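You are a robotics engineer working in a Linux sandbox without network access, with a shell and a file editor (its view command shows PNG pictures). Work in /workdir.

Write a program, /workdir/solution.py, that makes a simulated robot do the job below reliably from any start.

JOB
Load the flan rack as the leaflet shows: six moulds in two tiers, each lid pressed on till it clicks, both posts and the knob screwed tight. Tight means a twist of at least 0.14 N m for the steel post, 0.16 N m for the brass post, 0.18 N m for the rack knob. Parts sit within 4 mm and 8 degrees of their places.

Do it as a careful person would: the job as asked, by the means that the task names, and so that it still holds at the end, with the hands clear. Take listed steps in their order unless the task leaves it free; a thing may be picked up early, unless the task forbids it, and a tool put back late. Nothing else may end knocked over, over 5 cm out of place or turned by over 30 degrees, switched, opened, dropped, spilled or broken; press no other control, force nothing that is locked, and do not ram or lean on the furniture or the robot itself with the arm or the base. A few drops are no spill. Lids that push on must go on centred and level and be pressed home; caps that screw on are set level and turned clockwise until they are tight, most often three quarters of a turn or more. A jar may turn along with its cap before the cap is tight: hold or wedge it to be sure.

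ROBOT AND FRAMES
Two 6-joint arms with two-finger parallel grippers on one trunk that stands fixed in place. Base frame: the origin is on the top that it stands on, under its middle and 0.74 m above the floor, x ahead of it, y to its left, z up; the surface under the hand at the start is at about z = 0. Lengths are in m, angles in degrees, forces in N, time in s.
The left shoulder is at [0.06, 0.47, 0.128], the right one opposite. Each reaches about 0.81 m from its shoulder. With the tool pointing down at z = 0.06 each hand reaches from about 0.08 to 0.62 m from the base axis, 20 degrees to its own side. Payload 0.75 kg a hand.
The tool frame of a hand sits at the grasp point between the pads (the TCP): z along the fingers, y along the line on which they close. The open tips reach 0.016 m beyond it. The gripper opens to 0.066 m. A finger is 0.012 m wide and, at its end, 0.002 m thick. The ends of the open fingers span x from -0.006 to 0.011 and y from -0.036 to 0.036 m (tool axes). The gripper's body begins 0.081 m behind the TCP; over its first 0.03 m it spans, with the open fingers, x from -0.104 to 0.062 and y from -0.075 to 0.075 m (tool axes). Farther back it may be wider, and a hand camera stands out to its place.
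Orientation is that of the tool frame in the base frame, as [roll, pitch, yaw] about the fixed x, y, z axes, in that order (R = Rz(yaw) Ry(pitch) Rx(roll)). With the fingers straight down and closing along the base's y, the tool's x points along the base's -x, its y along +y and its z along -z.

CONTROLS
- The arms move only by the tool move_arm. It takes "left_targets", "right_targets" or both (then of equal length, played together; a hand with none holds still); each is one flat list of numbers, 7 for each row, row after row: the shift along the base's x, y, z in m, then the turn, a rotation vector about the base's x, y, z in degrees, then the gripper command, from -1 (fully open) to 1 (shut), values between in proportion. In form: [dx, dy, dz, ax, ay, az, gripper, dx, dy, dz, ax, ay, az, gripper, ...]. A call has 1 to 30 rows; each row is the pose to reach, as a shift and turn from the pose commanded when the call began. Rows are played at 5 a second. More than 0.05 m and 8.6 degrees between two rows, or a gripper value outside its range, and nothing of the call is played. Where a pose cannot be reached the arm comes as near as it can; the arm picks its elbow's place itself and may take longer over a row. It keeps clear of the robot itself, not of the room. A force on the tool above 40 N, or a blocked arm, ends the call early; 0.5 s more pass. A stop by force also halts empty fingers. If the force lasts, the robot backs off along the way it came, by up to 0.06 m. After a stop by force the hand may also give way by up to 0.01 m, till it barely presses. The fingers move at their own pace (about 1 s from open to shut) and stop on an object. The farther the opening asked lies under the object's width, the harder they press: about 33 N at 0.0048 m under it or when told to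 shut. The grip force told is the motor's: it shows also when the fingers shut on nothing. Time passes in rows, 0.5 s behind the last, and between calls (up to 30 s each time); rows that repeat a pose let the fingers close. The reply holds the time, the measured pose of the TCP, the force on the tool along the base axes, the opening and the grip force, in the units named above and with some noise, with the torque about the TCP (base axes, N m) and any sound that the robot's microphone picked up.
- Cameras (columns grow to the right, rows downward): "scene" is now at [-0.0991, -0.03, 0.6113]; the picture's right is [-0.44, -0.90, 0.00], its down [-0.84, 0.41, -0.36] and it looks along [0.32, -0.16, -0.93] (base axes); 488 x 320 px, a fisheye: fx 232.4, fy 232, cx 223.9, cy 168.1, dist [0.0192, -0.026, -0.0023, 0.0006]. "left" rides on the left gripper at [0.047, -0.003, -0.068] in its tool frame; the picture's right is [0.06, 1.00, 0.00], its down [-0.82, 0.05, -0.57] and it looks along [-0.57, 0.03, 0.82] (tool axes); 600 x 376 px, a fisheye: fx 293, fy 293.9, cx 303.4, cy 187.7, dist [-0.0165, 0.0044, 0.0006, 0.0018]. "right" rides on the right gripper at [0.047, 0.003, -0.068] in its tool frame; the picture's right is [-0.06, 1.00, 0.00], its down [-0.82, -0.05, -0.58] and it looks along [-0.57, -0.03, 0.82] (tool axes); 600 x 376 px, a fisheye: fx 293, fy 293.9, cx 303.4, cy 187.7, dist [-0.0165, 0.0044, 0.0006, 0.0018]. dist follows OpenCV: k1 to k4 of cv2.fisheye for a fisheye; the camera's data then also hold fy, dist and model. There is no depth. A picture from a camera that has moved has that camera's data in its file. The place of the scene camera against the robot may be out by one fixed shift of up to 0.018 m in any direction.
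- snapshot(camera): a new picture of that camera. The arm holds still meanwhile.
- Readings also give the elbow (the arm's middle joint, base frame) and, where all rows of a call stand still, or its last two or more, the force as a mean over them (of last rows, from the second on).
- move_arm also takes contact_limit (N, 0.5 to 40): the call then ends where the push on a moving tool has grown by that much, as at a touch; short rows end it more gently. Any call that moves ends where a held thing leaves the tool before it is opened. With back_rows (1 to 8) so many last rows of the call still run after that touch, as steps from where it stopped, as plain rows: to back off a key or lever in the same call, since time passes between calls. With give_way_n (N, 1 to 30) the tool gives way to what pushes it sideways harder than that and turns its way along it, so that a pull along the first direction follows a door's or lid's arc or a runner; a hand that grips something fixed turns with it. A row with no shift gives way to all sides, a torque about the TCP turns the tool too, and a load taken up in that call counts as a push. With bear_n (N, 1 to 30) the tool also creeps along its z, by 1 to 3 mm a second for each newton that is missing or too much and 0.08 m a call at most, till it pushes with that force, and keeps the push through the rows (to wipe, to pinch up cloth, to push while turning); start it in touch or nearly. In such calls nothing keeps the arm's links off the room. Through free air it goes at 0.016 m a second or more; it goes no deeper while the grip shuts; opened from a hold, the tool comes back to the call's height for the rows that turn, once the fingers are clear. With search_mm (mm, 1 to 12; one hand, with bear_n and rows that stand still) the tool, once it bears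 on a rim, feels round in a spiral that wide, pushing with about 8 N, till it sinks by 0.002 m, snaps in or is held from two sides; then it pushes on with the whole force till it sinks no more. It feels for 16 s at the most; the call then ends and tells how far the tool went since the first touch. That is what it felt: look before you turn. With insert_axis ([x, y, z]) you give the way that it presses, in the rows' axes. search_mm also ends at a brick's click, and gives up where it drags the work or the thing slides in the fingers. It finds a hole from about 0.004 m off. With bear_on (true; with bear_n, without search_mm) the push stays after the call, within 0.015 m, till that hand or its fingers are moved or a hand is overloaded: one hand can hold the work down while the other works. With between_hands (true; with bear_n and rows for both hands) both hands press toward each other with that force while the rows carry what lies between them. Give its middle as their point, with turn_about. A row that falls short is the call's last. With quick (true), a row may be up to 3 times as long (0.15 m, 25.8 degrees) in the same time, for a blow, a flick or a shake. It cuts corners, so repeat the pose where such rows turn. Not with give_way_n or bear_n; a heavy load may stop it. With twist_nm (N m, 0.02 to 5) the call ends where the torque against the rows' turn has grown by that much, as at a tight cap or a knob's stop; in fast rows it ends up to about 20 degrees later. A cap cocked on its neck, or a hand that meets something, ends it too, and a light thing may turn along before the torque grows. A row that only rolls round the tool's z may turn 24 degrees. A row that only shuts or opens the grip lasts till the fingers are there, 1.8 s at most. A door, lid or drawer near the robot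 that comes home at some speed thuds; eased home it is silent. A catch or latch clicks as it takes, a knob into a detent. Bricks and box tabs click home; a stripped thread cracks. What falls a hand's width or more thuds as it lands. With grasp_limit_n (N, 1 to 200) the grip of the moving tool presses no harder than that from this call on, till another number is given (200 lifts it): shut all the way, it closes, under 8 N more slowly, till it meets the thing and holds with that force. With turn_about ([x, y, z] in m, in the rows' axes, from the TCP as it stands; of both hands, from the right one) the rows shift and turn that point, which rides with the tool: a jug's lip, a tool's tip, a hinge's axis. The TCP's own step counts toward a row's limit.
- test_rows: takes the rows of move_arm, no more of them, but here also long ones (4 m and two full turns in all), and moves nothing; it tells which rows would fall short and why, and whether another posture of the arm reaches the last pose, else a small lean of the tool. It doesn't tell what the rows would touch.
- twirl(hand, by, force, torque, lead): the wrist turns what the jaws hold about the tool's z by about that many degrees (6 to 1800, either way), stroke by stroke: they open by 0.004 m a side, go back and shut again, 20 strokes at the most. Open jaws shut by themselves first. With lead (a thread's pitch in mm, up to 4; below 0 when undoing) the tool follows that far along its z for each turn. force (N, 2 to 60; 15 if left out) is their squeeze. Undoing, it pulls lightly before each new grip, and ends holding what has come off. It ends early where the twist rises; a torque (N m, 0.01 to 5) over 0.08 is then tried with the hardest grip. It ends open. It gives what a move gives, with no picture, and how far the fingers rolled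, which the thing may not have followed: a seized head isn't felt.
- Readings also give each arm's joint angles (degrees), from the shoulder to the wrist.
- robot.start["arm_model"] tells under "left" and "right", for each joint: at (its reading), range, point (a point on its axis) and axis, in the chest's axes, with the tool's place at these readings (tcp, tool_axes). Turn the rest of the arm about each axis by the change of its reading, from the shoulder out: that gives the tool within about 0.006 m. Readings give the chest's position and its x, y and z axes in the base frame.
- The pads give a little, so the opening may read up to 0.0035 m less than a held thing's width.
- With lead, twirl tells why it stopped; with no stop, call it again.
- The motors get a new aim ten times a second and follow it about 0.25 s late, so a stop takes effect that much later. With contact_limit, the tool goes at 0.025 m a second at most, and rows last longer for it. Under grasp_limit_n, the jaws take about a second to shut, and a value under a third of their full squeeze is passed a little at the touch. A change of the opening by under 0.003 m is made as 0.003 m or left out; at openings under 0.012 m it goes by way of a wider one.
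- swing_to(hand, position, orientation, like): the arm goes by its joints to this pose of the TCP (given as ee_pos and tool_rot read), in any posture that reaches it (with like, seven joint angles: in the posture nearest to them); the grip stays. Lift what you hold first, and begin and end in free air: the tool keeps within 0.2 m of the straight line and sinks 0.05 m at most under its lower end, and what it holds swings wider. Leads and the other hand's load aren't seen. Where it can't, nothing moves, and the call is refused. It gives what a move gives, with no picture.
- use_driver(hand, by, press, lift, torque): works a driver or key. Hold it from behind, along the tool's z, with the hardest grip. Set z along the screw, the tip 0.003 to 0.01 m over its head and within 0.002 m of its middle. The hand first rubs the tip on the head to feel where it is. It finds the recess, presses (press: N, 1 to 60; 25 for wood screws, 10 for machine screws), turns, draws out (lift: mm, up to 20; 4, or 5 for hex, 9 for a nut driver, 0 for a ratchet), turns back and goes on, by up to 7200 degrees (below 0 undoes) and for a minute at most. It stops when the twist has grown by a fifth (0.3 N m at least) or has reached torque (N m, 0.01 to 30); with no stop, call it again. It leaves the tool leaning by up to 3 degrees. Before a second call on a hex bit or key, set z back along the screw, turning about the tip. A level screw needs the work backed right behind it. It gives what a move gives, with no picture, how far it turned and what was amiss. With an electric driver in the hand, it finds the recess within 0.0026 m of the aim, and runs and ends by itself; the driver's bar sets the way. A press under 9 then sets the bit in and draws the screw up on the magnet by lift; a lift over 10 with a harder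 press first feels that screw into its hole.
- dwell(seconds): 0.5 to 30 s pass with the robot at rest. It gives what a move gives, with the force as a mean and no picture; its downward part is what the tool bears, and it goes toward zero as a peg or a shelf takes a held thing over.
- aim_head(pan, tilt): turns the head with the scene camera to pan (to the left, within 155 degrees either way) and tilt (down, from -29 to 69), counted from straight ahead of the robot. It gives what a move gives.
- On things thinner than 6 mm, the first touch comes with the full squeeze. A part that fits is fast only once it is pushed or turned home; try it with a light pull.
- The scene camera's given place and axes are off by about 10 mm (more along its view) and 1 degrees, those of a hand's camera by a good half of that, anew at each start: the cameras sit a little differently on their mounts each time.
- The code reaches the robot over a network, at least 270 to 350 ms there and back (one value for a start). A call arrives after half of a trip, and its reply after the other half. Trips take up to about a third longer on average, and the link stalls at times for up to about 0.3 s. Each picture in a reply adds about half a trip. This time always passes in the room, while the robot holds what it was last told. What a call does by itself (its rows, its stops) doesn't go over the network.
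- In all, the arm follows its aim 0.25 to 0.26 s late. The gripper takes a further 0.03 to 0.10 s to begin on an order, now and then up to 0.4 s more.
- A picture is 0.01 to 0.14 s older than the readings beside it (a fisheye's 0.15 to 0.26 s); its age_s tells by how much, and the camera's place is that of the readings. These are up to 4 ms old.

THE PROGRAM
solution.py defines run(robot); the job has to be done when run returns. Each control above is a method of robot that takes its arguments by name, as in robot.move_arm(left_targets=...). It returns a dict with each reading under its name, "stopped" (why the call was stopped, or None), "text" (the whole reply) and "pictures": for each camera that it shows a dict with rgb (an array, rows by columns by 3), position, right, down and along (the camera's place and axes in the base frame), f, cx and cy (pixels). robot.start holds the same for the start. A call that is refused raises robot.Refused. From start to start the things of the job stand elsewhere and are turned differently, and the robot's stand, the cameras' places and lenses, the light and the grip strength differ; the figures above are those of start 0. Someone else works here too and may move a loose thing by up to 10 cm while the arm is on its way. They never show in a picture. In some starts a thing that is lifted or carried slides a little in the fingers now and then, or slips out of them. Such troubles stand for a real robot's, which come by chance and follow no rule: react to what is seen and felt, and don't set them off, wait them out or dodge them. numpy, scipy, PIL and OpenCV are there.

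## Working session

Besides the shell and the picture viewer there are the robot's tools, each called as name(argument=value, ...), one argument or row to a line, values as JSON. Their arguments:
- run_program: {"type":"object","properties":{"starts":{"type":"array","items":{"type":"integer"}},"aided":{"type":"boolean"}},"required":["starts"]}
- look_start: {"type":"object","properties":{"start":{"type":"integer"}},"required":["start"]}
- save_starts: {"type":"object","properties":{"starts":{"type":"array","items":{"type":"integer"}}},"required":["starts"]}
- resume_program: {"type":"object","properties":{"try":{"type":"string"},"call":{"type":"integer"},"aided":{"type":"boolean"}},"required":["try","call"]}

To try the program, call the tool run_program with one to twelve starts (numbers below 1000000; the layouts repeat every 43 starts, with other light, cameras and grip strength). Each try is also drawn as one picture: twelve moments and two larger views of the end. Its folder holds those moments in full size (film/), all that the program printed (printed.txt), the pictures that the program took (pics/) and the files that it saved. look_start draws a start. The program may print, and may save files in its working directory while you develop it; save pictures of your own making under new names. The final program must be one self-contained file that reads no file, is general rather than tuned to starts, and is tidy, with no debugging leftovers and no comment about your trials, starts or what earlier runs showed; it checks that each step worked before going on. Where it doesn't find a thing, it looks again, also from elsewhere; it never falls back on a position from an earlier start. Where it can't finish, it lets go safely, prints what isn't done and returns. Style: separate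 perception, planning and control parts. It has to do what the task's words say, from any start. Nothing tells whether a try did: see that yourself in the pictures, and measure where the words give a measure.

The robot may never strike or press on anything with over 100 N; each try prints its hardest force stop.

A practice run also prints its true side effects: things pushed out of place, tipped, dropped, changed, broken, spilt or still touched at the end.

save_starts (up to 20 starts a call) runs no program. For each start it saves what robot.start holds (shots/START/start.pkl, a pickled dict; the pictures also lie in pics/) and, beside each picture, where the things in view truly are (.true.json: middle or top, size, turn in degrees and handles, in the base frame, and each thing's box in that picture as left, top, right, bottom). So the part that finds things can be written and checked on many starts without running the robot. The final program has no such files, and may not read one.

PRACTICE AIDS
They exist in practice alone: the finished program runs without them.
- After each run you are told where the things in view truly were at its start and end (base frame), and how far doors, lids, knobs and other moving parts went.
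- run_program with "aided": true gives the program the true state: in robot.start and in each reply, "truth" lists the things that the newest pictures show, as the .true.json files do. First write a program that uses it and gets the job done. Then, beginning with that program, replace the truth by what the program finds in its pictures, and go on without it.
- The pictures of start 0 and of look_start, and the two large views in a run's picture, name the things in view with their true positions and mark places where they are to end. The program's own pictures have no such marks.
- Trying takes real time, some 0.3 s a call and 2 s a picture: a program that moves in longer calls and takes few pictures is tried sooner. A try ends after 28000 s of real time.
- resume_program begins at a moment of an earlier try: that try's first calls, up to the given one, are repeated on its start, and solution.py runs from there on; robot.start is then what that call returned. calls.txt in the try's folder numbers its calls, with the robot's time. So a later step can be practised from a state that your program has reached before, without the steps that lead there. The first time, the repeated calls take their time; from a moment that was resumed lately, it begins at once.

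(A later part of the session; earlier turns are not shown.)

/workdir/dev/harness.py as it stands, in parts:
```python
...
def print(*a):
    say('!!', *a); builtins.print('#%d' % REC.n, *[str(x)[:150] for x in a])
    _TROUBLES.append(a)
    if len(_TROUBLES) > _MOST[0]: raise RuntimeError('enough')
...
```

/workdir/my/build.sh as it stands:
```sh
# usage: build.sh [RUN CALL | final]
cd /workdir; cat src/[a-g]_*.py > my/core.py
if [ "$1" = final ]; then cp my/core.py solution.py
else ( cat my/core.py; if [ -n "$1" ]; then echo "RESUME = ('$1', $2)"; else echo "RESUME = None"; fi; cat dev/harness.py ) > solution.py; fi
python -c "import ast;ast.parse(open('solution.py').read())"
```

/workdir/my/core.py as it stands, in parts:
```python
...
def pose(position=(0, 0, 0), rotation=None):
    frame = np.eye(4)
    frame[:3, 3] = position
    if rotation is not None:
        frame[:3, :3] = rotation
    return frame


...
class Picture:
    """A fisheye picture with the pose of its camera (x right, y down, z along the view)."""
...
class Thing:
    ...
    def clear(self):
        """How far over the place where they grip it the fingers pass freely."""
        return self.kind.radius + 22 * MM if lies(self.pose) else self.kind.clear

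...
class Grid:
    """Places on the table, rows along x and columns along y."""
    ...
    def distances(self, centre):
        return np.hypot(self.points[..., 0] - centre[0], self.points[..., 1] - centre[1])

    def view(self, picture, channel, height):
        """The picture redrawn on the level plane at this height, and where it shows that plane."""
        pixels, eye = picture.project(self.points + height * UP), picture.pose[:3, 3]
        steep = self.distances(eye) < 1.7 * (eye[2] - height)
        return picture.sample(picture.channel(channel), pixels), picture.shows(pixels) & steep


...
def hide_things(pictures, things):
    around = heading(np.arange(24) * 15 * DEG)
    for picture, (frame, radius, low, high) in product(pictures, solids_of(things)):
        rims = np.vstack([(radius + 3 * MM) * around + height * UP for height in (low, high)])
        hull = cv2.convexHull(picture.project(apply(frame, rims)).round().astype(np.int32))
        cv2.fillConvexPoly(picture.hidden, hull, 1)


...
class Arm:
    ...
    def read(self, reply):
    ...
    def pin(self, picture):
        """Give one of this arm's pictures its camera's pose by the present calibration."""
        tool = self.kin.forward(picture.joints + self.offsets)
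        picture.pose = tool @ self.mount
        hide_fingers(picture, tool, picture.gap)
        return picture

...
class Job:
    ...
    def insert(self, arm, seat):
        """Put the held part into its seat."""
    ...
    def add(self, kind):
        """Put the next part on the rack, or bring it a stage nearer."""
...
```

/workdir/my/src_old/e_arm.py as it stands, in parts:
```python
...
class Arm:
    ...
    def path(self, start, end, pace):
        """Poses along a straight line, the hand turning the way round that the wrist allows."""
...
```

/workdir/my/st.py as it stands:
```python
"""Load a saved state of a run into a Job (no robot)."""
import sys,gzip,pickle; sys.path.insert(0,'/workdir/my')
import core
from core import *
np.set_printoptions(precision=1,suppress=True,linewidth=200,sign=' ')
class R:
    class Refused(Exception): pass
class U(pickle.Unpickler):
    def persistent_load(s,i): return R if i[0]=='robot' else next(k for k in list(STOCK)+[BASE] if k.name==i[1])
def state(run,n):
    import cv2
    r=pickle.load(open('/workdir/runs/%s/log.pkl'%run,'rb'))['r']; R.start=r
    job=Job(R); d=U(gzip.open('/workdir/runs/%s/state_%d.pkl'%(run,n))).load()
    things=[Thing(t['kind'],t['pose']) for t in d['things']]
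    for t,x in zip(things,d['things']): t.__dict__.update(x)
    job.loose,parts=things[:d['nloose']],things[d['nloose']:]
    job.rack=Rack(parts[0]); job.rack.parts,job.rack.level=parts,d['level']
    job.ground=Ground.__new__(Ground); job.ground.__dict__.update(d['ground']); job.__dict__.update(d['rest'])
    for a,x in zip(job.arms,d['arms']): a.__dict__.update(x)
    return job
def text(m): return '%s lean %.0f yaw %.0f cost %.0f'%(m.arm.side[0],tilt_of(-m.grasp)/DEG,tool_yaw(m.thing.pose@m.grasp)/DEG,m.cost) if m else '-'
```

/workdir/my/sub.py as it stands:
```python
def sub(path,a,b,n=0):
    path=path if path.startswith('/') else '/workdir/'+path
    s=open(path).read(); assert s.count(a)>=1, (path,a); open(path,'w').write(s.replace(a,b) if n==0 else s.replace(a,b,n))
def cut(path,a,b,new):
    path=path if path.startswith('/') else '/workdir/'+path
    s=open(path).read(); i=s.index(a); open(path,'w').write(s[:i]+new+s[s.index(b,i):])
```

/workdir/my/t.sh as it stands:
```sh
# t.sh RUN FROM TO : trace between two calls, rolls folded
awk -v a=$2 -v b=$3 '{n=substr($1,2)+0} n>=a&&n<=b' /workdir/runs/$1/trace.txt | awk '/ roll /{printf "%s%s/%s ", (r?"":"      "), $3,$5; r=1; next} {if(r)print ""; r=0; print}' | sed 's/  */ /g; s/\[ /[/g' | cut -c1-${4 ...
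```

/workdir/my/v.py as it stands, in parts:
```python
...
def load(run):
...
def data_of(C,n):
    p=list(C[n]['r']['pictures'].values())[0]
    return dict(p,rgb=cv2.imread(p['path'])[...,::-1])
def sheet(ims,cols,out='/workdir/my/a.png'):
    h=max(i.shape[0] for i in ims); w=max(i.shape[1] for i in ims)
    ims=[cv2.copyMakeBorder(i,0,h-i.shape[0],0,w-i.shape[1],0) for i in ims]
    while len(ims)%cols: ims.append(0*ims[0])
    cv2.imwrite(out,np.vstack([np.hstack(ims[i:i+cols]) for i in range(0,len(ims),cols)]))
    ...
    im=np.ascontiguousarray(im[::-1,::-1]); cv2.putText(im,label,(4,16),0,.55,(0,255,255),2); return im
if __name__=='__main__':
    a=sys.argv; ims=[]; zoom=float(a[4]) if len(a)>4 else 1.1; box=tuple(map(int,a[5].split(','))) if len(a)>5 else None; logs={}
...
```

```bash
cd /workdir && cat > my/lying_index.py <<'E'
import sys,os,pickle; sys.path.insert(0,'/workdir/my')
import v,numpy as np
names=set(); 
for run in sorted(os.listdir('/workdir/runs')):
    if int(run[:3])<17 or not os.path.exists('/workdir/runs/%s/log.pkl'%run): continue
    try: L,C=v.load(run)
    except Exception as e: print(run,e); continue
    out=[]
    for n,l in C.items():
        r=l.get('r') or {}
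        if l['name']!='snapshot': continue
        for t in r.get('truth') or []:
            names.add(t['name'])
            if 'post' in t['name'] and t['tilt']>30: out.append((n,t))
    if out:
        groups=[]
        for n,t in out:
            if groups and np.linalg.norm(np.array(t['centre'])-groups[-1][1]['centre'])<0.004: groups[-1][0].append(n)
            else: groups.append(([n],t))
        for ns,t in groups: print(run,t['name'],t['centre'],t['tilt'],t['yaw'],ns)
print(names); print(t)
E
python my/lying_index.py
```

```text
018_start7 steel post [0.329, 0.142, 0.016] 90 -142.0 [82, 84, 86, 90, 92, 103, 105, 107, 111, 113, 115, 117, 119, 121, 124, 127, 129, 132, 134, 136, 138, 140, 142, 145, 148, 150, 152, 154, 170, 172, 174, 178, 180, 192, 194, 196, 200, 202, 212, 214, 216, 220, 222, 233, 235, 237, 240, 242, 244, 246, 248, 250, 253, 256, 258, 261, 263, 265, 267, 269, 271, 274, 277, 279]
018_start8 steel post [0.332, 0.143, 0.016] 90 -141.0 [83, 85, 87, 91, 93, 102, 104, 106, 110, 112, 114, 116, 118, 120, 123, 126, 128, 131, 133, 135, 137, 139, 141, 144, 147, 149, 151, 153, 163, 165, 167, 171, 173, 186, 188, 190, 194, 196, 207, 209, 211, 215, 217, 228, 230, 232, 235, 237, 239, 241, 243, 245, 248, 251, 253, 256, 258, 260, 262, 264, 266, 269, 272, 274]
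018_start9 steel post [0.325, 0.087, 0.016] 90 -145.0 [81, 83, 85, 89, 91, 100, 102, 104, 108, 110, 112, 114, 116, 118, 121, 124, 126, 129, 131, 133, 135, 137, 139, 142, 145, 147, 149, 151, 167, 169, 171, 175, 177, 191, 193, 195, 199, 201, 211, 213, 215, 219]
019_start10 steel post [0.33, 0.16, 0.016] 90 -111.0 [110, 112, 114, 116, 118, 120, 122, 125, 128, 130, 133, 135, 137, 139, 141, 143, 146, 149, 151, 154, 157, 159]
019_start10 steel post [0.395, 0.042, 0.048] 150 -14.0 [171]
019_start10 steel post [0.374, 0.032, 0.013] 85 -180.0 [179, 181, 183]
019_start11 steel post [0.281, 0.202, 0.016] 90 49.0 [191, 193, 195, 197, 199, 201, 203, 206, 209, 211, 214, 216, 218, 220, 222, 224, 227, 230, 232, 235, 237, 239, 241, 243, 245, 247, 250, 253, 255, 258, 260, 262, 264, 266, 268, 271, 274, 276, 279, 281, 283, 285, 287, 289, 291, 293, 296, 299, 301, 304, 306, 308, 310, 312, 314, 317, 320, 322, 325, 327, 329, 331, 333, 335, 337, 339, 342, 345, 347, 350, 352, 354, 356, 358, 360, 363, 366, 368, 371, 373, 375, 377, 379, 381, 383, 385, 388, 391, 393, 396, 398, 400, 402, 404, 406, 409, 412, 414, 417, 419, 421, 423, 425, 427, 429, 432, 435, 437, 440, 442, 444, 446, 448, 450, 453, 456, 458, 461, 463, 465, 467, 469, 471, 473, 476, 479, 481, 484, 486, 488, 490, 492, 494, 497, 500, 502, 505, 507, 509, 511, 513, 515, 517, 520, 523, 525, 528, 530, 532, 534, 536, 538, 541, 544, 546, 549, 551, 553, 555, 557, 559, 561, 563, 566, 569, 571, 574, 576, 578, 580, 582, 584, 587, 590, 592, 595, 597, 599, 601, 603, 605, 607, 610, 613, 615, 618, 620, 622, 624, 626, 628, 631, 634, 636, 639]
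020_start11 steel post [0.338, 0.144, 0.016] 90 -109.0 [185, 187, 189, 191, 193, 195, 197, 200, 203, 205, 208, 210, 212, 214, 216, 218, 221, 224, 226, 229, 231, 233]
020_start12 steel post [0.231, 0.099, 0.016] 90 -51.0 [112, 114, 116, 118, 120, 122, 124, 127, 130, 132, 135, 137, 139, 141, 143, 145, 148, 151, 153, 156, 159, 162]
029_start46 steel post [0.242, 0.033, 0.015] 106 146.0 [273, 275, 277, 279, 281, 283, 286, 289, 291, 294, 296, 298, 300, 302, 304, 307, 310, 312, 314, 316, 319, 321, 323, 325, 327, 329, 331, 334, 337, 339, 342, 344, 346, 348, 350, 352, 355, 358, 360, 362, 364, 367, 372, 374, 376, 378, 380, 382, 385, 388, 390, 393, 395, 397, 399, 401, 403, 406, 409, 411, 413, 415, 418, 420]
034_start46 steel post [0.242, 0.033, 0.015] 106 146.0 [418, 420, 422, 424, 426, 428, 430, 433, 436, 438, 441, 443, 445, 447, 449, 451, 454, 457, 459, 461, 463, 466, 468]
034_start46 steel post [0.194, -0.163, 0.01] 90 50.0 [569, 571, 573, 575, 577, 579, 582, 585, 587, 590, 592, 594, 596, 598, 600, 603, 606, 608, 610, 612, 615, 619]
035_start47 steel post [0.223, 0.066, 0.016] 90 105.0 [250, 252, 254, 256, 258, 260, 263, 266, 268, 271, 273, 275, 277, 279, 281, 284, 287, 289, 292, 294, 296, 298, 300, 302, 304, 307, 310, 312, 315, 317, 319, 321, 323, 325, 328, 331, 333, 335, 337, 339, 341, 350, 352, 354, 356, 358, 360, 363, 366, 368, 371, 373, 375, 377, 379, 381, 384, 387, 389, 392, 394, 396, 398, 400, 402, 405, 408, 410, 413, 415, 417, 419, 421, 423, 426, 429, 431, 434, 437, 439]
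035_start47 steel post [0.074, 0.224, 0.01] 90 -100.0 [469, 471, 473, 475, 477, 479, 482, 485, 487, 490, 492, 494, 496, 498, 500, 503, 506, 508, 511, 513, 516, 518, 520, 522, 524, 526, 529, 532, 534, 537, 539, 541, 543, 545, 547, 550, 553, 555, 558, 561, 565]
035_start47 steel post [-0.024, 0.231, 0.044] 161 -23.0 [576]
035_start56 steel post [0.503, 0.614, -0.73] 90 174.0 [262, 264, 266, 268, 270, 272, 275, 278, 280, 283, 285, 287, 289, 291, 293, 296, 299, 301, 304, 306, 308, 310, 312, 314, 317, 320, 322, 325, 327, 329, 331, 333, 335, 338, 341, 343, 346, 348, 350, 352, 354, 356, 359, 362, 364, 367, 369, 371, 373, 375, 377, 380, 383, 385, 388, 390, 392, 394, 396, 398, 401, 404, 406, 409, 411, 413, 415, 417, 419, 422, 425, 427, 430, 432, 434, 436, 438, 440, 443, 446, 448, 451, 453, 455, 457, 459, 461, 464, 467, 469, 472, 474, 476, 478, 480, 482, 485, 488, 490, 493, 495, 497, 499, 501, 503, 506, 509, 511, 514, 516, 518, 520, 522, 524, 527, 530, 532, 535, 537, 539, 541, 543, 545, 548, 551, 553, 556, 558, 560, 562, 564, 566, 569, 572, 574, 577, 579, 581, 583, 585, 587, 590, 593, 595, 598, 600, 602, 604, 606, 608, 611, 614, 616, 619, 621, 623, 625, 627, 629, 632, 635, 637, 640, 642, 644, 646, 648, 650, 653, 656, 658, 661, 663, 665, 667, 669, 671, 674, 677, 679, 682, 684, 686, 688, 690, 692, 695, 698, 700, 703, 705, 707, 709, 711, 713, 716, 719, 721, 723, 725]
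035_start58 steel post [0.212, 0.109, 0.02] 84 -80.0 [263, 265, 267, 269, 271, 273, 276, 279, 281, 284, 286, 288, 290, 292, 294, 297, 300, 302, 305, 307, 309, 311, 313, 315, 317, 319, 322, 325, 327, 330, 332, 334, 336, 338, 340, 343, 346, 348, 351, 353, 355, 365, 367, 369, 371, 373, 375, 378, 381, 383, 386, 388, 390, 392, 394, 396, 399, 402, 404, 407, 409, 411, 413, 415, 417, 420, 423, 425, 428, 430, 432, 434, 436, 438, 441, 444, 446, 449, 452, 454]
035_start58 steel post [-0.066, 0.254, 0.009] 90 -54.0 [470, 472, 480, 482, 484, 486, 488, 490, 493, 496, 498, 501, 503, 505, 507, 509, 511, 514, 517, 519, 523, 525, 527]
035_start58 steel post [0.115, 0.119, 0.01] 90 68.0 [558, 560, 562, 564, 566, 568, 571, 574, 576, 579, 581, 583, 585, 587, 589, 592, 595, 597, 600]
035_start62 steel post [0.256, 0.013, 0.01] 90 -52.0 [271, 273, 275, 277, 279, 281, 284, 287, 289, 292, 294, 296, 298, 300, 302, 305, 308, 310, 312, 314, 316, 319, 321, 323, 325, 327, 329, 332, 335, 337, 340, 342, 344, 346, 348, 350, 353, 356, 358, 360, 362, 366, 368]
035_start62 steel post [0.072, 0.227, 0.043] 156 24.0 [384]
{'flan mould', 'rack shelf', 'rack cover', 'mould lid', 'steel post', 'flan rack base'}
{'name': 'steel post', 'centre': [0.072, 0.227, 0.043], 'size': [0.019, 0.019, 0.092], 'yaw': 24.0, 'tilt': 156, 'foot_top_z': [-0.004, 0.09]}
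```

```bash
cd /workdir && sh my/t.sh 035_start58 255 620 170 | grep -v "stops so far\|settle\|  dip\|sight_rack\|stock" | head -70
```

```text
#257 shut gap 18.10 N 32.60
#258 took left steel post at [310.1 165.8 8.9] lean 0 yaw -60 cost 0 true [312. 169.] z 27.0 tilt 0 yaw -90.0
#258 laying home [136. -54. 0.] tilt 0
#259 DROP steel post row 7 of 19 hand [216.3 44. 101.7] from base 133 []
#259 !! Trouble: test drop.
#302 LANDED steel post seen 302 (array([212., 109., 20.]), 'tilt', 84, 'from base 191') base [296. -62. 13.] -94.00 believed [array([254., 110., 6.])]
#302 === t 610 cpu 53 put on a steel post 4
#302 choose left steel post at [254. 110. 6.] lean 0 yaw -20 cost 3 spot [136. -54.] seat [296.1 -65. 13.2]
#305 sight steel post shot 305 sup 0.35 36 d [1.4 -1. -3.3] [-0.4 -0. -0. ]
#305 search_fallen steel post shot 305 sup 0.40 33 d [-41.6 1.6 8. ] [0.8 91.8 -0.7]
#307 sight steel post shot 307 sup 0.24 24 d [-3.7 5.6 -1.2] [-0. 0. 0.]
#307 !! Trouble: the steel post is not where it was seen.
#348 === t 728 cpu 74 put on a steel post 4
#348 choose left steel post at [200. 102. 6.] lean 0 yaw -70 cost 0 spot [136. -54.] seat [296.2 -65.2 13.4]
#351 sight steel post shot 351 sup 0.41 42 d [-4.9 -4.5 -3.1] [-0. 0.1 0. ]
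#351 search_fallen steel post shot 351 sup 0.77 92 d [56.5 10.2 4.7] [126.3 15.5 -123.5]
#351 refound [211. 105. 1.2] axis [-98.7 -15.5 -3. ] q [68.8 8.1 94.8 -0.3 76.7 -1.1] true [212. 109.] z 2.0 tilt 84 yaw -80.0
#351 === t 749 cpu 81 put on a steel post 4
#351 choose left steel post at [256.5 112.2 10.7] lean 58 yaw -171 cost 21 spot [-34. 186.] seat [296.2 -65.2 13.4]
#353 sight steel post shot 353 sup 0.30 35 d [1.3 1.7 -5.6] [0.4 -2.2 -1.3]
#353 search_fallen steel post shot 353 sup 0.48 57 d [46.8 6.6 10.1] [131.9 6.7 -117.1]
#353 refound [212.4 107.2 1.9] axis [-98.8 -9.6 -11.9] q [88. 16.1 109.3 -37.9 64.6 -63.8] true [212. 109.] z 2.0 tilt 84 yaw -80.0
#355 sight steel post shot 355 sup 0.36 43 d [-5.5 0.5 -2.5] [0.1 -0.6 -0.2]
#355 refound [207. 107.9 -0.6] axis [-98.7 -9.1 -12.9] q [88.5 17.6 112.9 -45.4 61.4 -59.4] true [212. 109.] z 2.0 tilt 84 yaw -80.0
#359 !! Trouble: the left arm was stopped: stopped in row 4 (left hand): the force on the tool passed its limit at 44 N (the readings are from after the stop); the comman
#404 === t 880 cpu 106 put on a steel post 4
#404 !! Trouble: no steel post is in view.
#446 === t 983 cpu 121 put on a steel post 4
#446 choose left steel post at [254. 110. 6.] lean 0 yaw 10 cost 6 spot [138. -50.] seat [296.5 -65.3 12.7]
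#449 sight steel post shot 449 sup 0.28 28 d [-5.6 5.5 -4.7] [-0.1 0. -0. ]
#449 search_fallen steel post shot 449 sup 0.72 54 d [-45.7 -3.2 5.5] [-5.5 93.9 5.4]
#449 refound [253.9 112.3 2.1] axis [99. 12. -7.1] q [60.9 10.3 91.5 -0.3 77.8 71.1] true [212. 109.] z 2.0 tilt 84 yaw -80.0
#449 === t 1004 cpu 128 put on a steel post 4
#449 choose left steel post at [208.3 106.8 11.5] lean 104 yaw -173 cost 194 spot [-79.2 245. ] seat [296.5 -65.3 12.7]
#452 sight steel post shot 452 sup 0.64 53 d [-6. -1.6 7.4] [0.4 -3.5 -0.6]
#452 search_fallen steel post shot 452 sup 0.53 66 d [-73.9 -9.5 13.7] [-4.7 86.5 5.1]
#452 refound [248. 110.3 9.5] axis [99.4 11. -1. ] q [67.3 14.3 105. -11.4 58.7 -100.8] true [212. 109.] z 2.0 tilt 84 yaw -80.0
#454 sight steel post shot 454 sup 0.70 64 d [-4.5 -0.4 1.1] [0.1 -0.7 -0.2]
#454 refound [243.6 109.7 10.5] axis [99.4 10.7 0.2] q [68.2 14.3 105.2 -16.1 57.6 -97. ] true [212. 109.] z 2.0 tilt 84 yaw -80.0
#460 shut gap 17.00 N 32.80
#461 took left steel post at [197.8 104.8 20. ] lean 104 yaw -174 cost 25 true [212. 109.] z 70.0 tilt 84 yaw -81.0
#461 laying home [-79.2 245. 9.5] tilt 90
#464 release: foot [-79.3 245. 10.6] tilt 90.0 q [121.8 -1.5 136.8 -7. 57.6 -18.4] true [-65. 254.] z -4.0 tilt 87 yaw -53.0
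#467 laid down [('steel post', 90)]
#467 === t 1057 cpu 137 put on a steel post 4
#467 choose left steel post at [-79.2 245. 9.5] lean 50 yaw -144 cost 14 spot [-50. 280.] seat [296.5 -65.3 12.7]
#470 sight steel post shot 470 sup 0.58 75 d [-6.8 -3.7 3.4] [-0. 0. -0.3]
#470 search_fallen steel post shot 470 sup 0.52 67 d [-44.8 -31.2 12.5] [-107. -34.6 -106.6]
#470 refound [-48.7 268.2 3.4] axis [81.2 58.4 -0.1] q [73.8 -33.3 165.9 55.2 46.6 -109.3] true [-66. 254.] z -3.0 tilt 90 yaw -54.0
#472 sight steel post shot 472 sup 0.40 46 d [-6.4 -3.6 -4.9] [-0.6 0.8 0.3]
#472 refound [-55.3 264.7 -1.5] axis [80.8 58.9 -1.7] q [85.3 -29.3 163.5 59.8 39.1 -104.9] true [-66. 254.] z -3.0 tilt 90 yaw -54.0
#475 !! Trouble: the left arm was stopped: stopped in row 6 (left hand): the force on the tool passed its limit at 49 N (the readings are from after the stop); the comman
#519 === t 1177 cpu 161 put on a steel post 4
#519 choose left steel post at [-24. 248. 0.] lean 0 yaw 180 cost 5 spot [136. -54.] seat [296.2 -64.8 13.5]
#523 sight steel post shot 523 sup 0.16 17 d [-6. -5.3 0.3] [-0.1 0. 0. ]
#523 search_fallen steel post shot 523 sup 0.66 81 d [-6.9 31.3 12.2] [105.9 34.3 -107.4]
#523 refound [-68.1 252.3 2.7] axis [-81. -58.6 1.4] q [111. -20.7 127.7 -0.4 72.5 -69. ] true [-66. 254.] z -3.0 tilt 90 yaw -54.0
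#523 === t 1202 cpu 169 put on a steel post 4
#523 choose left steel post at [-30.9 279.3 12.2] lean 58 yaw -144 cost 135 spot [14. 174.] seat [296.2 -64.8 13.5]
#525 sight steel post shot 525 sup 0.36 43 d [-2.6 1.4 -0.8] [0.5 -0.6 2. ]
#525 search_fallen steel post shot 525 sup 0.51 60 d [34.7 28.5 9.6] [107.3 36.9 -104. ]
#525 refound [-69.8 252.5 2.9] axis [-78.8 -61.4 -3.2] q [128. 7. 105.1 -8.3 98. -15. ] true [-66. 254.] z -3.0 tilt 90 yaw -54.0
#527 sight steel post shot 527 sup 0.69 82 d [0.8 -1.9 4.2] [-1. 1.3 -2.4]
#527 refound [-70.1 252.1 7.1] axis [-81.4 -58.1 -0.3] q [128. 15.6 113.2 -8.2 84.9 -11.2] true [-66. 254.] z -3.0 tilt 90 yaw -54.0
#531 shut gap 18.10 N 32.70
#532 took left steel post at [-32.7 278.9 16.6] lean 58 yaw -144 cost 141 true [-67. 253.] z 66.0 tilt 90 yaw -54.0
#532 laying home [14. 174. 0.] tilt 0
#535 sight_held steel post shot 535 sup 0.67 55 d [-1. -0.7 0.1] [-0.6 1. 0. ]
#537 release: foot [12.5 169.2 3.4] tilt 1.3 q [68. -6.6 156.6 96.3 48.2 -145. ] true [16. 170.] z 0.0 tilt 2 yaw -12.0
#540 laid down []
```

```bash
cd /workdir && python my/v.py 035_start 58:305b,58:346b,58:351b,58:407b,58:449b,58:452b,58:470b,58:519b,58:523b 3 0.85
```

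```text
(no output)
```

View /workdir/my/a.png

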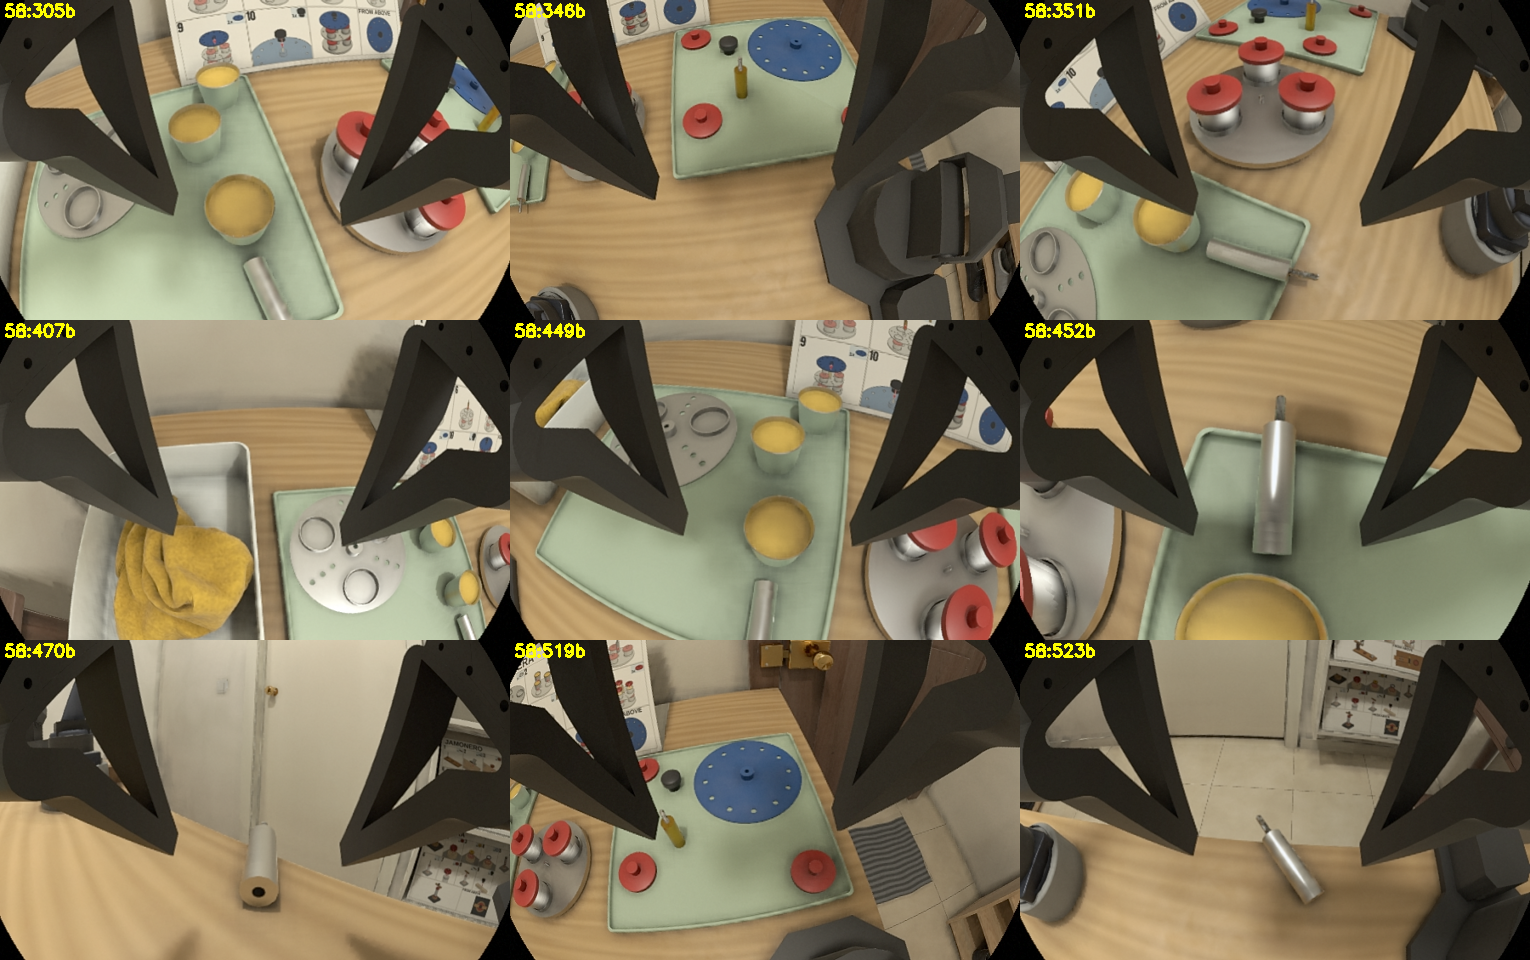

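```bash
cd /workdir && sh my/build.sh && for r in 018_start7 018_start9 019_start10 019_start11 020_start11 020_start12 029_start46 034_start46 035_start47 035_start58 035_start62 022_start4 017_start1 026_start8 027_start8 028_start8; do echo $r $(ls runs/$r | grep state_ | sed 's/state_//; s/.pkl//' | sort -n | tr '\n' ' ') "| stock:" $(grep " stock " runs/$r/trace.txt | cut -d' ' -f1 | tr '\n' ' '); done
```

```text
018_start7 65 279 | stock: #65
018_start9 65 219 | stock: #65
019_start10 65 93 151 154 176 179 205 248 290 332 374 378 421 | stock: #65 #151 #248 #290 #332 #374 #421
019_start11 65 126 143 173 232 276 322 368 414 458 502 546 592 595 636 | stock: #65 #126 #232 #276 #322 #368 #414 #458 #502 #546 #592 #636
020_start11 65 122 141 170 226 229 248 268 289 385 502 562 608 | stock: #65 #122 #226 #562 #608
020_start12 65 91 153 156 179 202 299 360 422 443 574 638 670 712 773 777 802 824 | stock: #65 #153 #422 #638 #712 #773
029_start46 65 94 112 140 167 203 231 256 312 316 360 364 411 415 | stock: #65 #312 #360 #411
034_start46 415 418 459 463 530 547 608 612 639 658 794 824 849 985 1004 1029 1049 1078 1110 1139 1172 1205 1237 1262 | stock: #459 #530 #608
035_start47 65 86 111 128 151 178 206 234 289 333 337 389 431 434 452 508 511 555 558 | stock: #65 #289 #333 #389 #431 #508 #555
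035_start58 65 98 118 144 165 192 221 245 302 348 351 404 446 449 467 519 523 540 597 | stock: #65 #302 #348 #404 #446 #519 #597
035_start62 65 83 111 139 165 198 227 255 310 358 362 389 | stock: #65 #310 #358
022_start4 65 96 128 148 174 211 243 269 286 311 424 481 505 534 668 686 721 738 768 789 819 856 882 916 970 994 | stock: #65 #481
017_start1 53 85 102 128 162 187 218 245 271 289 336 357 457 497 523 642 695 714 741 774 806 837 863 897 920 941 | stock: #53 #162 #336 #897
026_start8 | stock:
027_start8 | stock:
028_start8 | stock:grep: runs/026_start8/trace.txt: No such file or directory
grep: runs/027_start8/trace.txt: No such file or directory
grep: runs/028_start8/trace.txt: No such file or directory
```

```bash
cd /workdir/my && cat > ly.py <<'E'
"""Surveys with a lying steel post."""
import sys,os,gzip,pickle; sys.path.insert(0,'/workdir/my')
import v
from st import *
CASES=[('019_start10',151),('019_start10',248),('019_start11',232),('020_start11',226),('020_start12',153),('029_start46',312),('034_start46',459),('034_start46',608),
       ('035_start47',289),('035_start47',389),('035_start47',508),('035_start58',302),('035_start58',404),('035_start58',519),('035_start58',597),('035_start62',310),('035_start62',358),('022_start4',481),('017_start1',162),('017_start1',336),('017_start1',897),('034_start46',530)]
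_logs={}
def log(run):
    if run not in _logs: _logs.clear(); _logs[run]=v.load(run)
    return _logs[run]
def shot(job,run,n):
    L,C=log(run); r=C[n]['r']; side=list(r['pictures'])[0]; arm=next(a for a in job.arms if a.side==side); arm.read(r)
    return arm.pin(Picture(v.data_of(C,n),side,arm.q,arm.gap))
def truth(run,n):
    L,C=log(run)
    for k in range(n,0,-1):
        for t in ((C.get(k) or {}).get('r') or {}).get('truth') or []:
            if t['name']=='steel post': return t
def survey(run,n):
    L,C=log(run)
    s=min(int(f[6:-4]) for f in os.listdir('/workdir/runs/'+run) if f.startswith('state_') and int(f[6:-4])>=n)
    job=state(run,s); ns=[k for k in sorted(C) if k<=n and C[k]['name']=='snapshot'][-18:]
    return job,[shot(job,run,k) for k in ns],truth(run,n)
def ortho(pictures,grid,z,sign=-1):
    total,weight=np.zeros((2,)+grid.shape,np.float32)
    for p in pictures:
        val,seen=grid.view(p,'yellow',z); eye=p.pose[:3,3]
        w=seen*(1+(grid.distances(eye)/(eye[2]-z))**2)**-2
        total+=w*val; weight+=w
    return total/(weight+1e-6),weight
if __name__=='__main__':
    ims=[]
    for run,n in CASES:
        try: job,P,t=survey(run,n)
        except Exception as e: print(run,n,repr(e)); continue
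        print(run,n,t['centre'],t['tilt'],t['yaw'])
        if t['tilt']<30: continue
        c=np.array(t['centre']); g=Grid(c-.1,c+.1)
        hide_things(P,job.rack.parts)
        o,w=ortho(P,g,.013)
        im=cv2.resize((np.clip((o+.1)/.8,0,1)*255).astype(np.uint8),None,fx=2.5,fy=2.5,interpolation=cv2.INTER_CUBIC)[::-1,::-1].copy()
        cv2.putText(im,'%s %d'%(run[:3]+run[9:],n),(4,16),0,.5,255,1); ims.append(im)
    v.sheet(ims,6)
E
python ly.py
```

```text
019_start10 151 KeyError('left_joint angles')
019_start10 248 KeyError('left_joint angles')
019_start11 232 KeyError('left_joint angles')
020_start11 226 KeyError('left_joint angles')
020_start12 153 KeyError('left_joint angles')
029_start46 312 KeyError('left_joint angles')
034_start46 459 KeyError('left_joint angles')
034_start46 608 KeyError('left_joint angles')
035_start47 289 KeyError('left_joint angles')
035_start47 389 KeyError('left_joint angles')
035_start47 508 KeyError('left_joint angles')
035_start58 302 KeyError('left_joint angles')
035_start58 404 KeyError('left_joint angles')
035_start58 519 KeyError('left_joint angles')
035_start58 597 KeyError('left_joint angles')
035_start62 310 KeyError('left_joint angles')
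035_start62 358 KeyError('left_joint angles')
022_start4 481 KeyError('left_joint angles')
017_start1 162 KeyError('right_joint angles')
017_start1 336 KeyError('left_joint angles')
017_start1 897 KeyError('right_joint angles')
034_start46 530 KeyError('left_joint angles')Traceback (most recent call last):
  File "/workdir/my/ly.py", line 43, in <module>
    v.sheet(ims,6)
    ~~~~~~~^^^^^^^
  File "/workdir/my/v.py", line 19, in sheet
    h=max(i.shape[0] for i in ims); w=max(i.shape[1] for i in ims)
ValueError: max() iterable argument is empty
```

View /workdir/my/a.png

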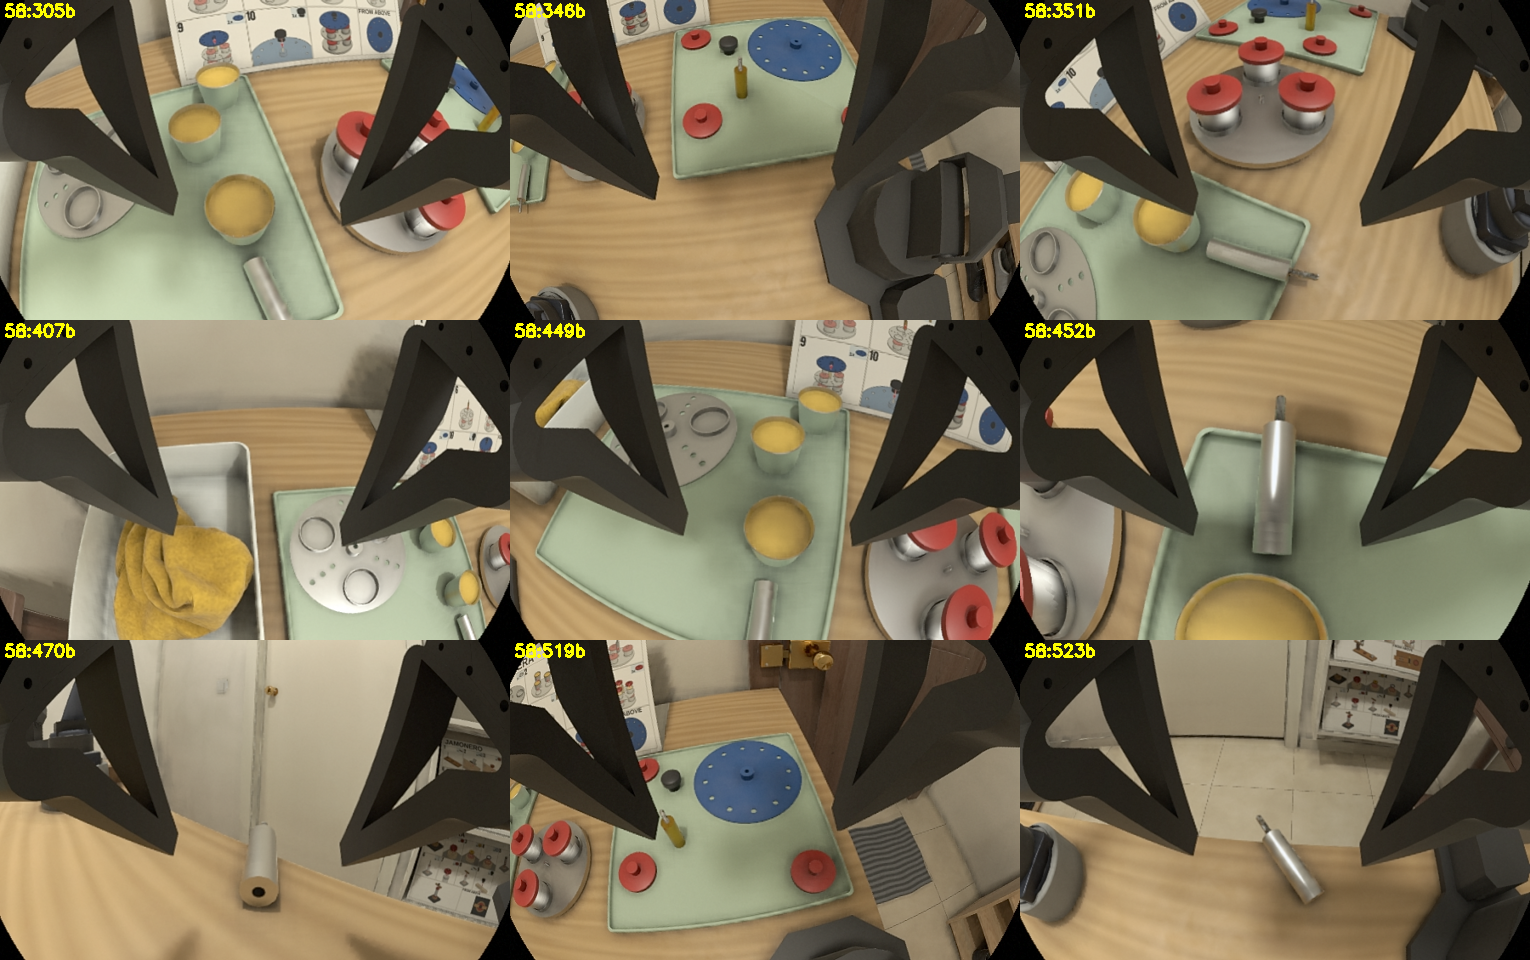

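```bash
cd /workdir/my && python - <<'E'
from sub import sub
sub('ly.py',"if a.side==side); arm.read(r)","if a.side==side)\n    arm.read(next(C[k]['r'] for k in range(n,0,-1) if k in C and side+'_joint angles' in (C[k].get('r') or {})))")
E
python ly.py
```

```text
019_start10 151 KeyError('left_joint angles')
019_start10 248 KeyError('left_joint angles')
019_start11 232 KeyError('left_joint angles')
020_start11 226 KeyError('left_joint angles')
020_start12 153 KeyError('left_joint angles')
029_start46 312 KeyError('left_joint angles')
034_start46 459 KeyError('left_joint angles')
034_start46 608 KeyError('left_joint angles')
035_start47 289 KeyError('left_joint angles')
035_start47 389 KeyError('left_joint angles')
035_start47 508 KeyError('left_joint angles')
035_start58 302 KeyError('left_joint angles')
035_start58 404 KeyError('left_joint angles')
035_start58 519 KeyError('left_joint angles')
035_start58 597 KeyError('left_joint angles')
035_start62 310 KeyError('left_joint angles')
035_start62 358 KeyError('left_joint angles')
022_start4 481 KeyError('left_joint angles')
017_start1 162 KeyError('right_joint angles')
017_start1 336 KeyError('left_joint angles')
017_start1 897 KeyError('right_joint angles')
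034_start46 530 KeyError('left_joint angles')Traceback (most recent call last):
  File "<stdin>", line 2, in <module>
  File "/workdir/my/sub.py", line 3, in sub
    s=open(path).read(); assert s.count(a)>=1, (path,a); open(path,'w').write(s.replace(a,b) if n==0 else s.replace(a,b,n))
      ~~~~^^^^^^
FileNotFoundError: [Errno 2] No such file or directory: '/workdir/ly.py'
Traceback (most recent call last):
  File "/workdir/my/ly.py", line 43, in <module>
    v.sheet(ims,6)
    ~~~~~~~^^^^^^^
  File "/workdir/my/v.py", line 19, in sheet
    h=max(i.shape[0] for i in ims); w=max(i.shape[1] for i in ims)
ValueError: max() iterable argument is empty
```

```bash
cd /workdir/my && python - <<'E'
from sub import sub
sub('my/ly.py',"if a.side==side); arm.read(r)","if a.side==side)\n    arm.read(next(C[k]['r'] for k in range(n,0,-1) if k in C and side+'_joint angles' in (C[k].get('r') or {})))")
E
python ly.py
```

```text
019_start10 151 [0.33, 0.16, 0.016] 90 -111.0
019_start10 248 [0.482, -0.003, 0.046] 0 92.0
019_start11 232 [0.281, 0.202, 0.016] 90 49.0
020_start11 226 [0.338, 0.144, 0.016] 90 -109.0
020_start12 153 [0.231, 0.099, 0.016] 90 -51.0
029_start46 312 [0.242, 0.033, 0.015] 106 146.0
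034_start46 459 [0.242, 0.033, 0.015] 106 146.0
034_start46 608 [0.194, -0.163, 0.01] 90 50.0
035_start47 289 [0.223, 0.066, 0.016] 90 105.0
035_start47 389 [0.223, 0.066, 0.016] 90 105.0
035_start47 508 [0.074, 0.224, 0.01] 90 -100.0
035_start58 302 [0.212, 0.109, 0.02] 84 -80.0
035_start58 404 [0.212, 0.109, 0.02] 84 -80.0
035_start58 519 [-0.066, 0.254, 0.009] 90 -54.0
035_start58 597 [0.115, 0.119, 0.01] 90 68.0
035_start62 310 [0.256, 0.013, 0.01] 90 -52.0
035_start62 358 [0.256, 0.013, 0.01] 90 -52.0
022_start4 481 [0.322, -0.121, 0.06] 0 -67.0
017_start1 162 [0.312, 0.168, 0.052] 0 -90.0
017_start1 336 [0.144, -0.023, 0.046] 0 -127.0
017_start1 897 [0.327, -0.077, 0.06] 0 -98.0
034_start46 530 [-0.005, 0.174, 0.046] 0 -100.0
```

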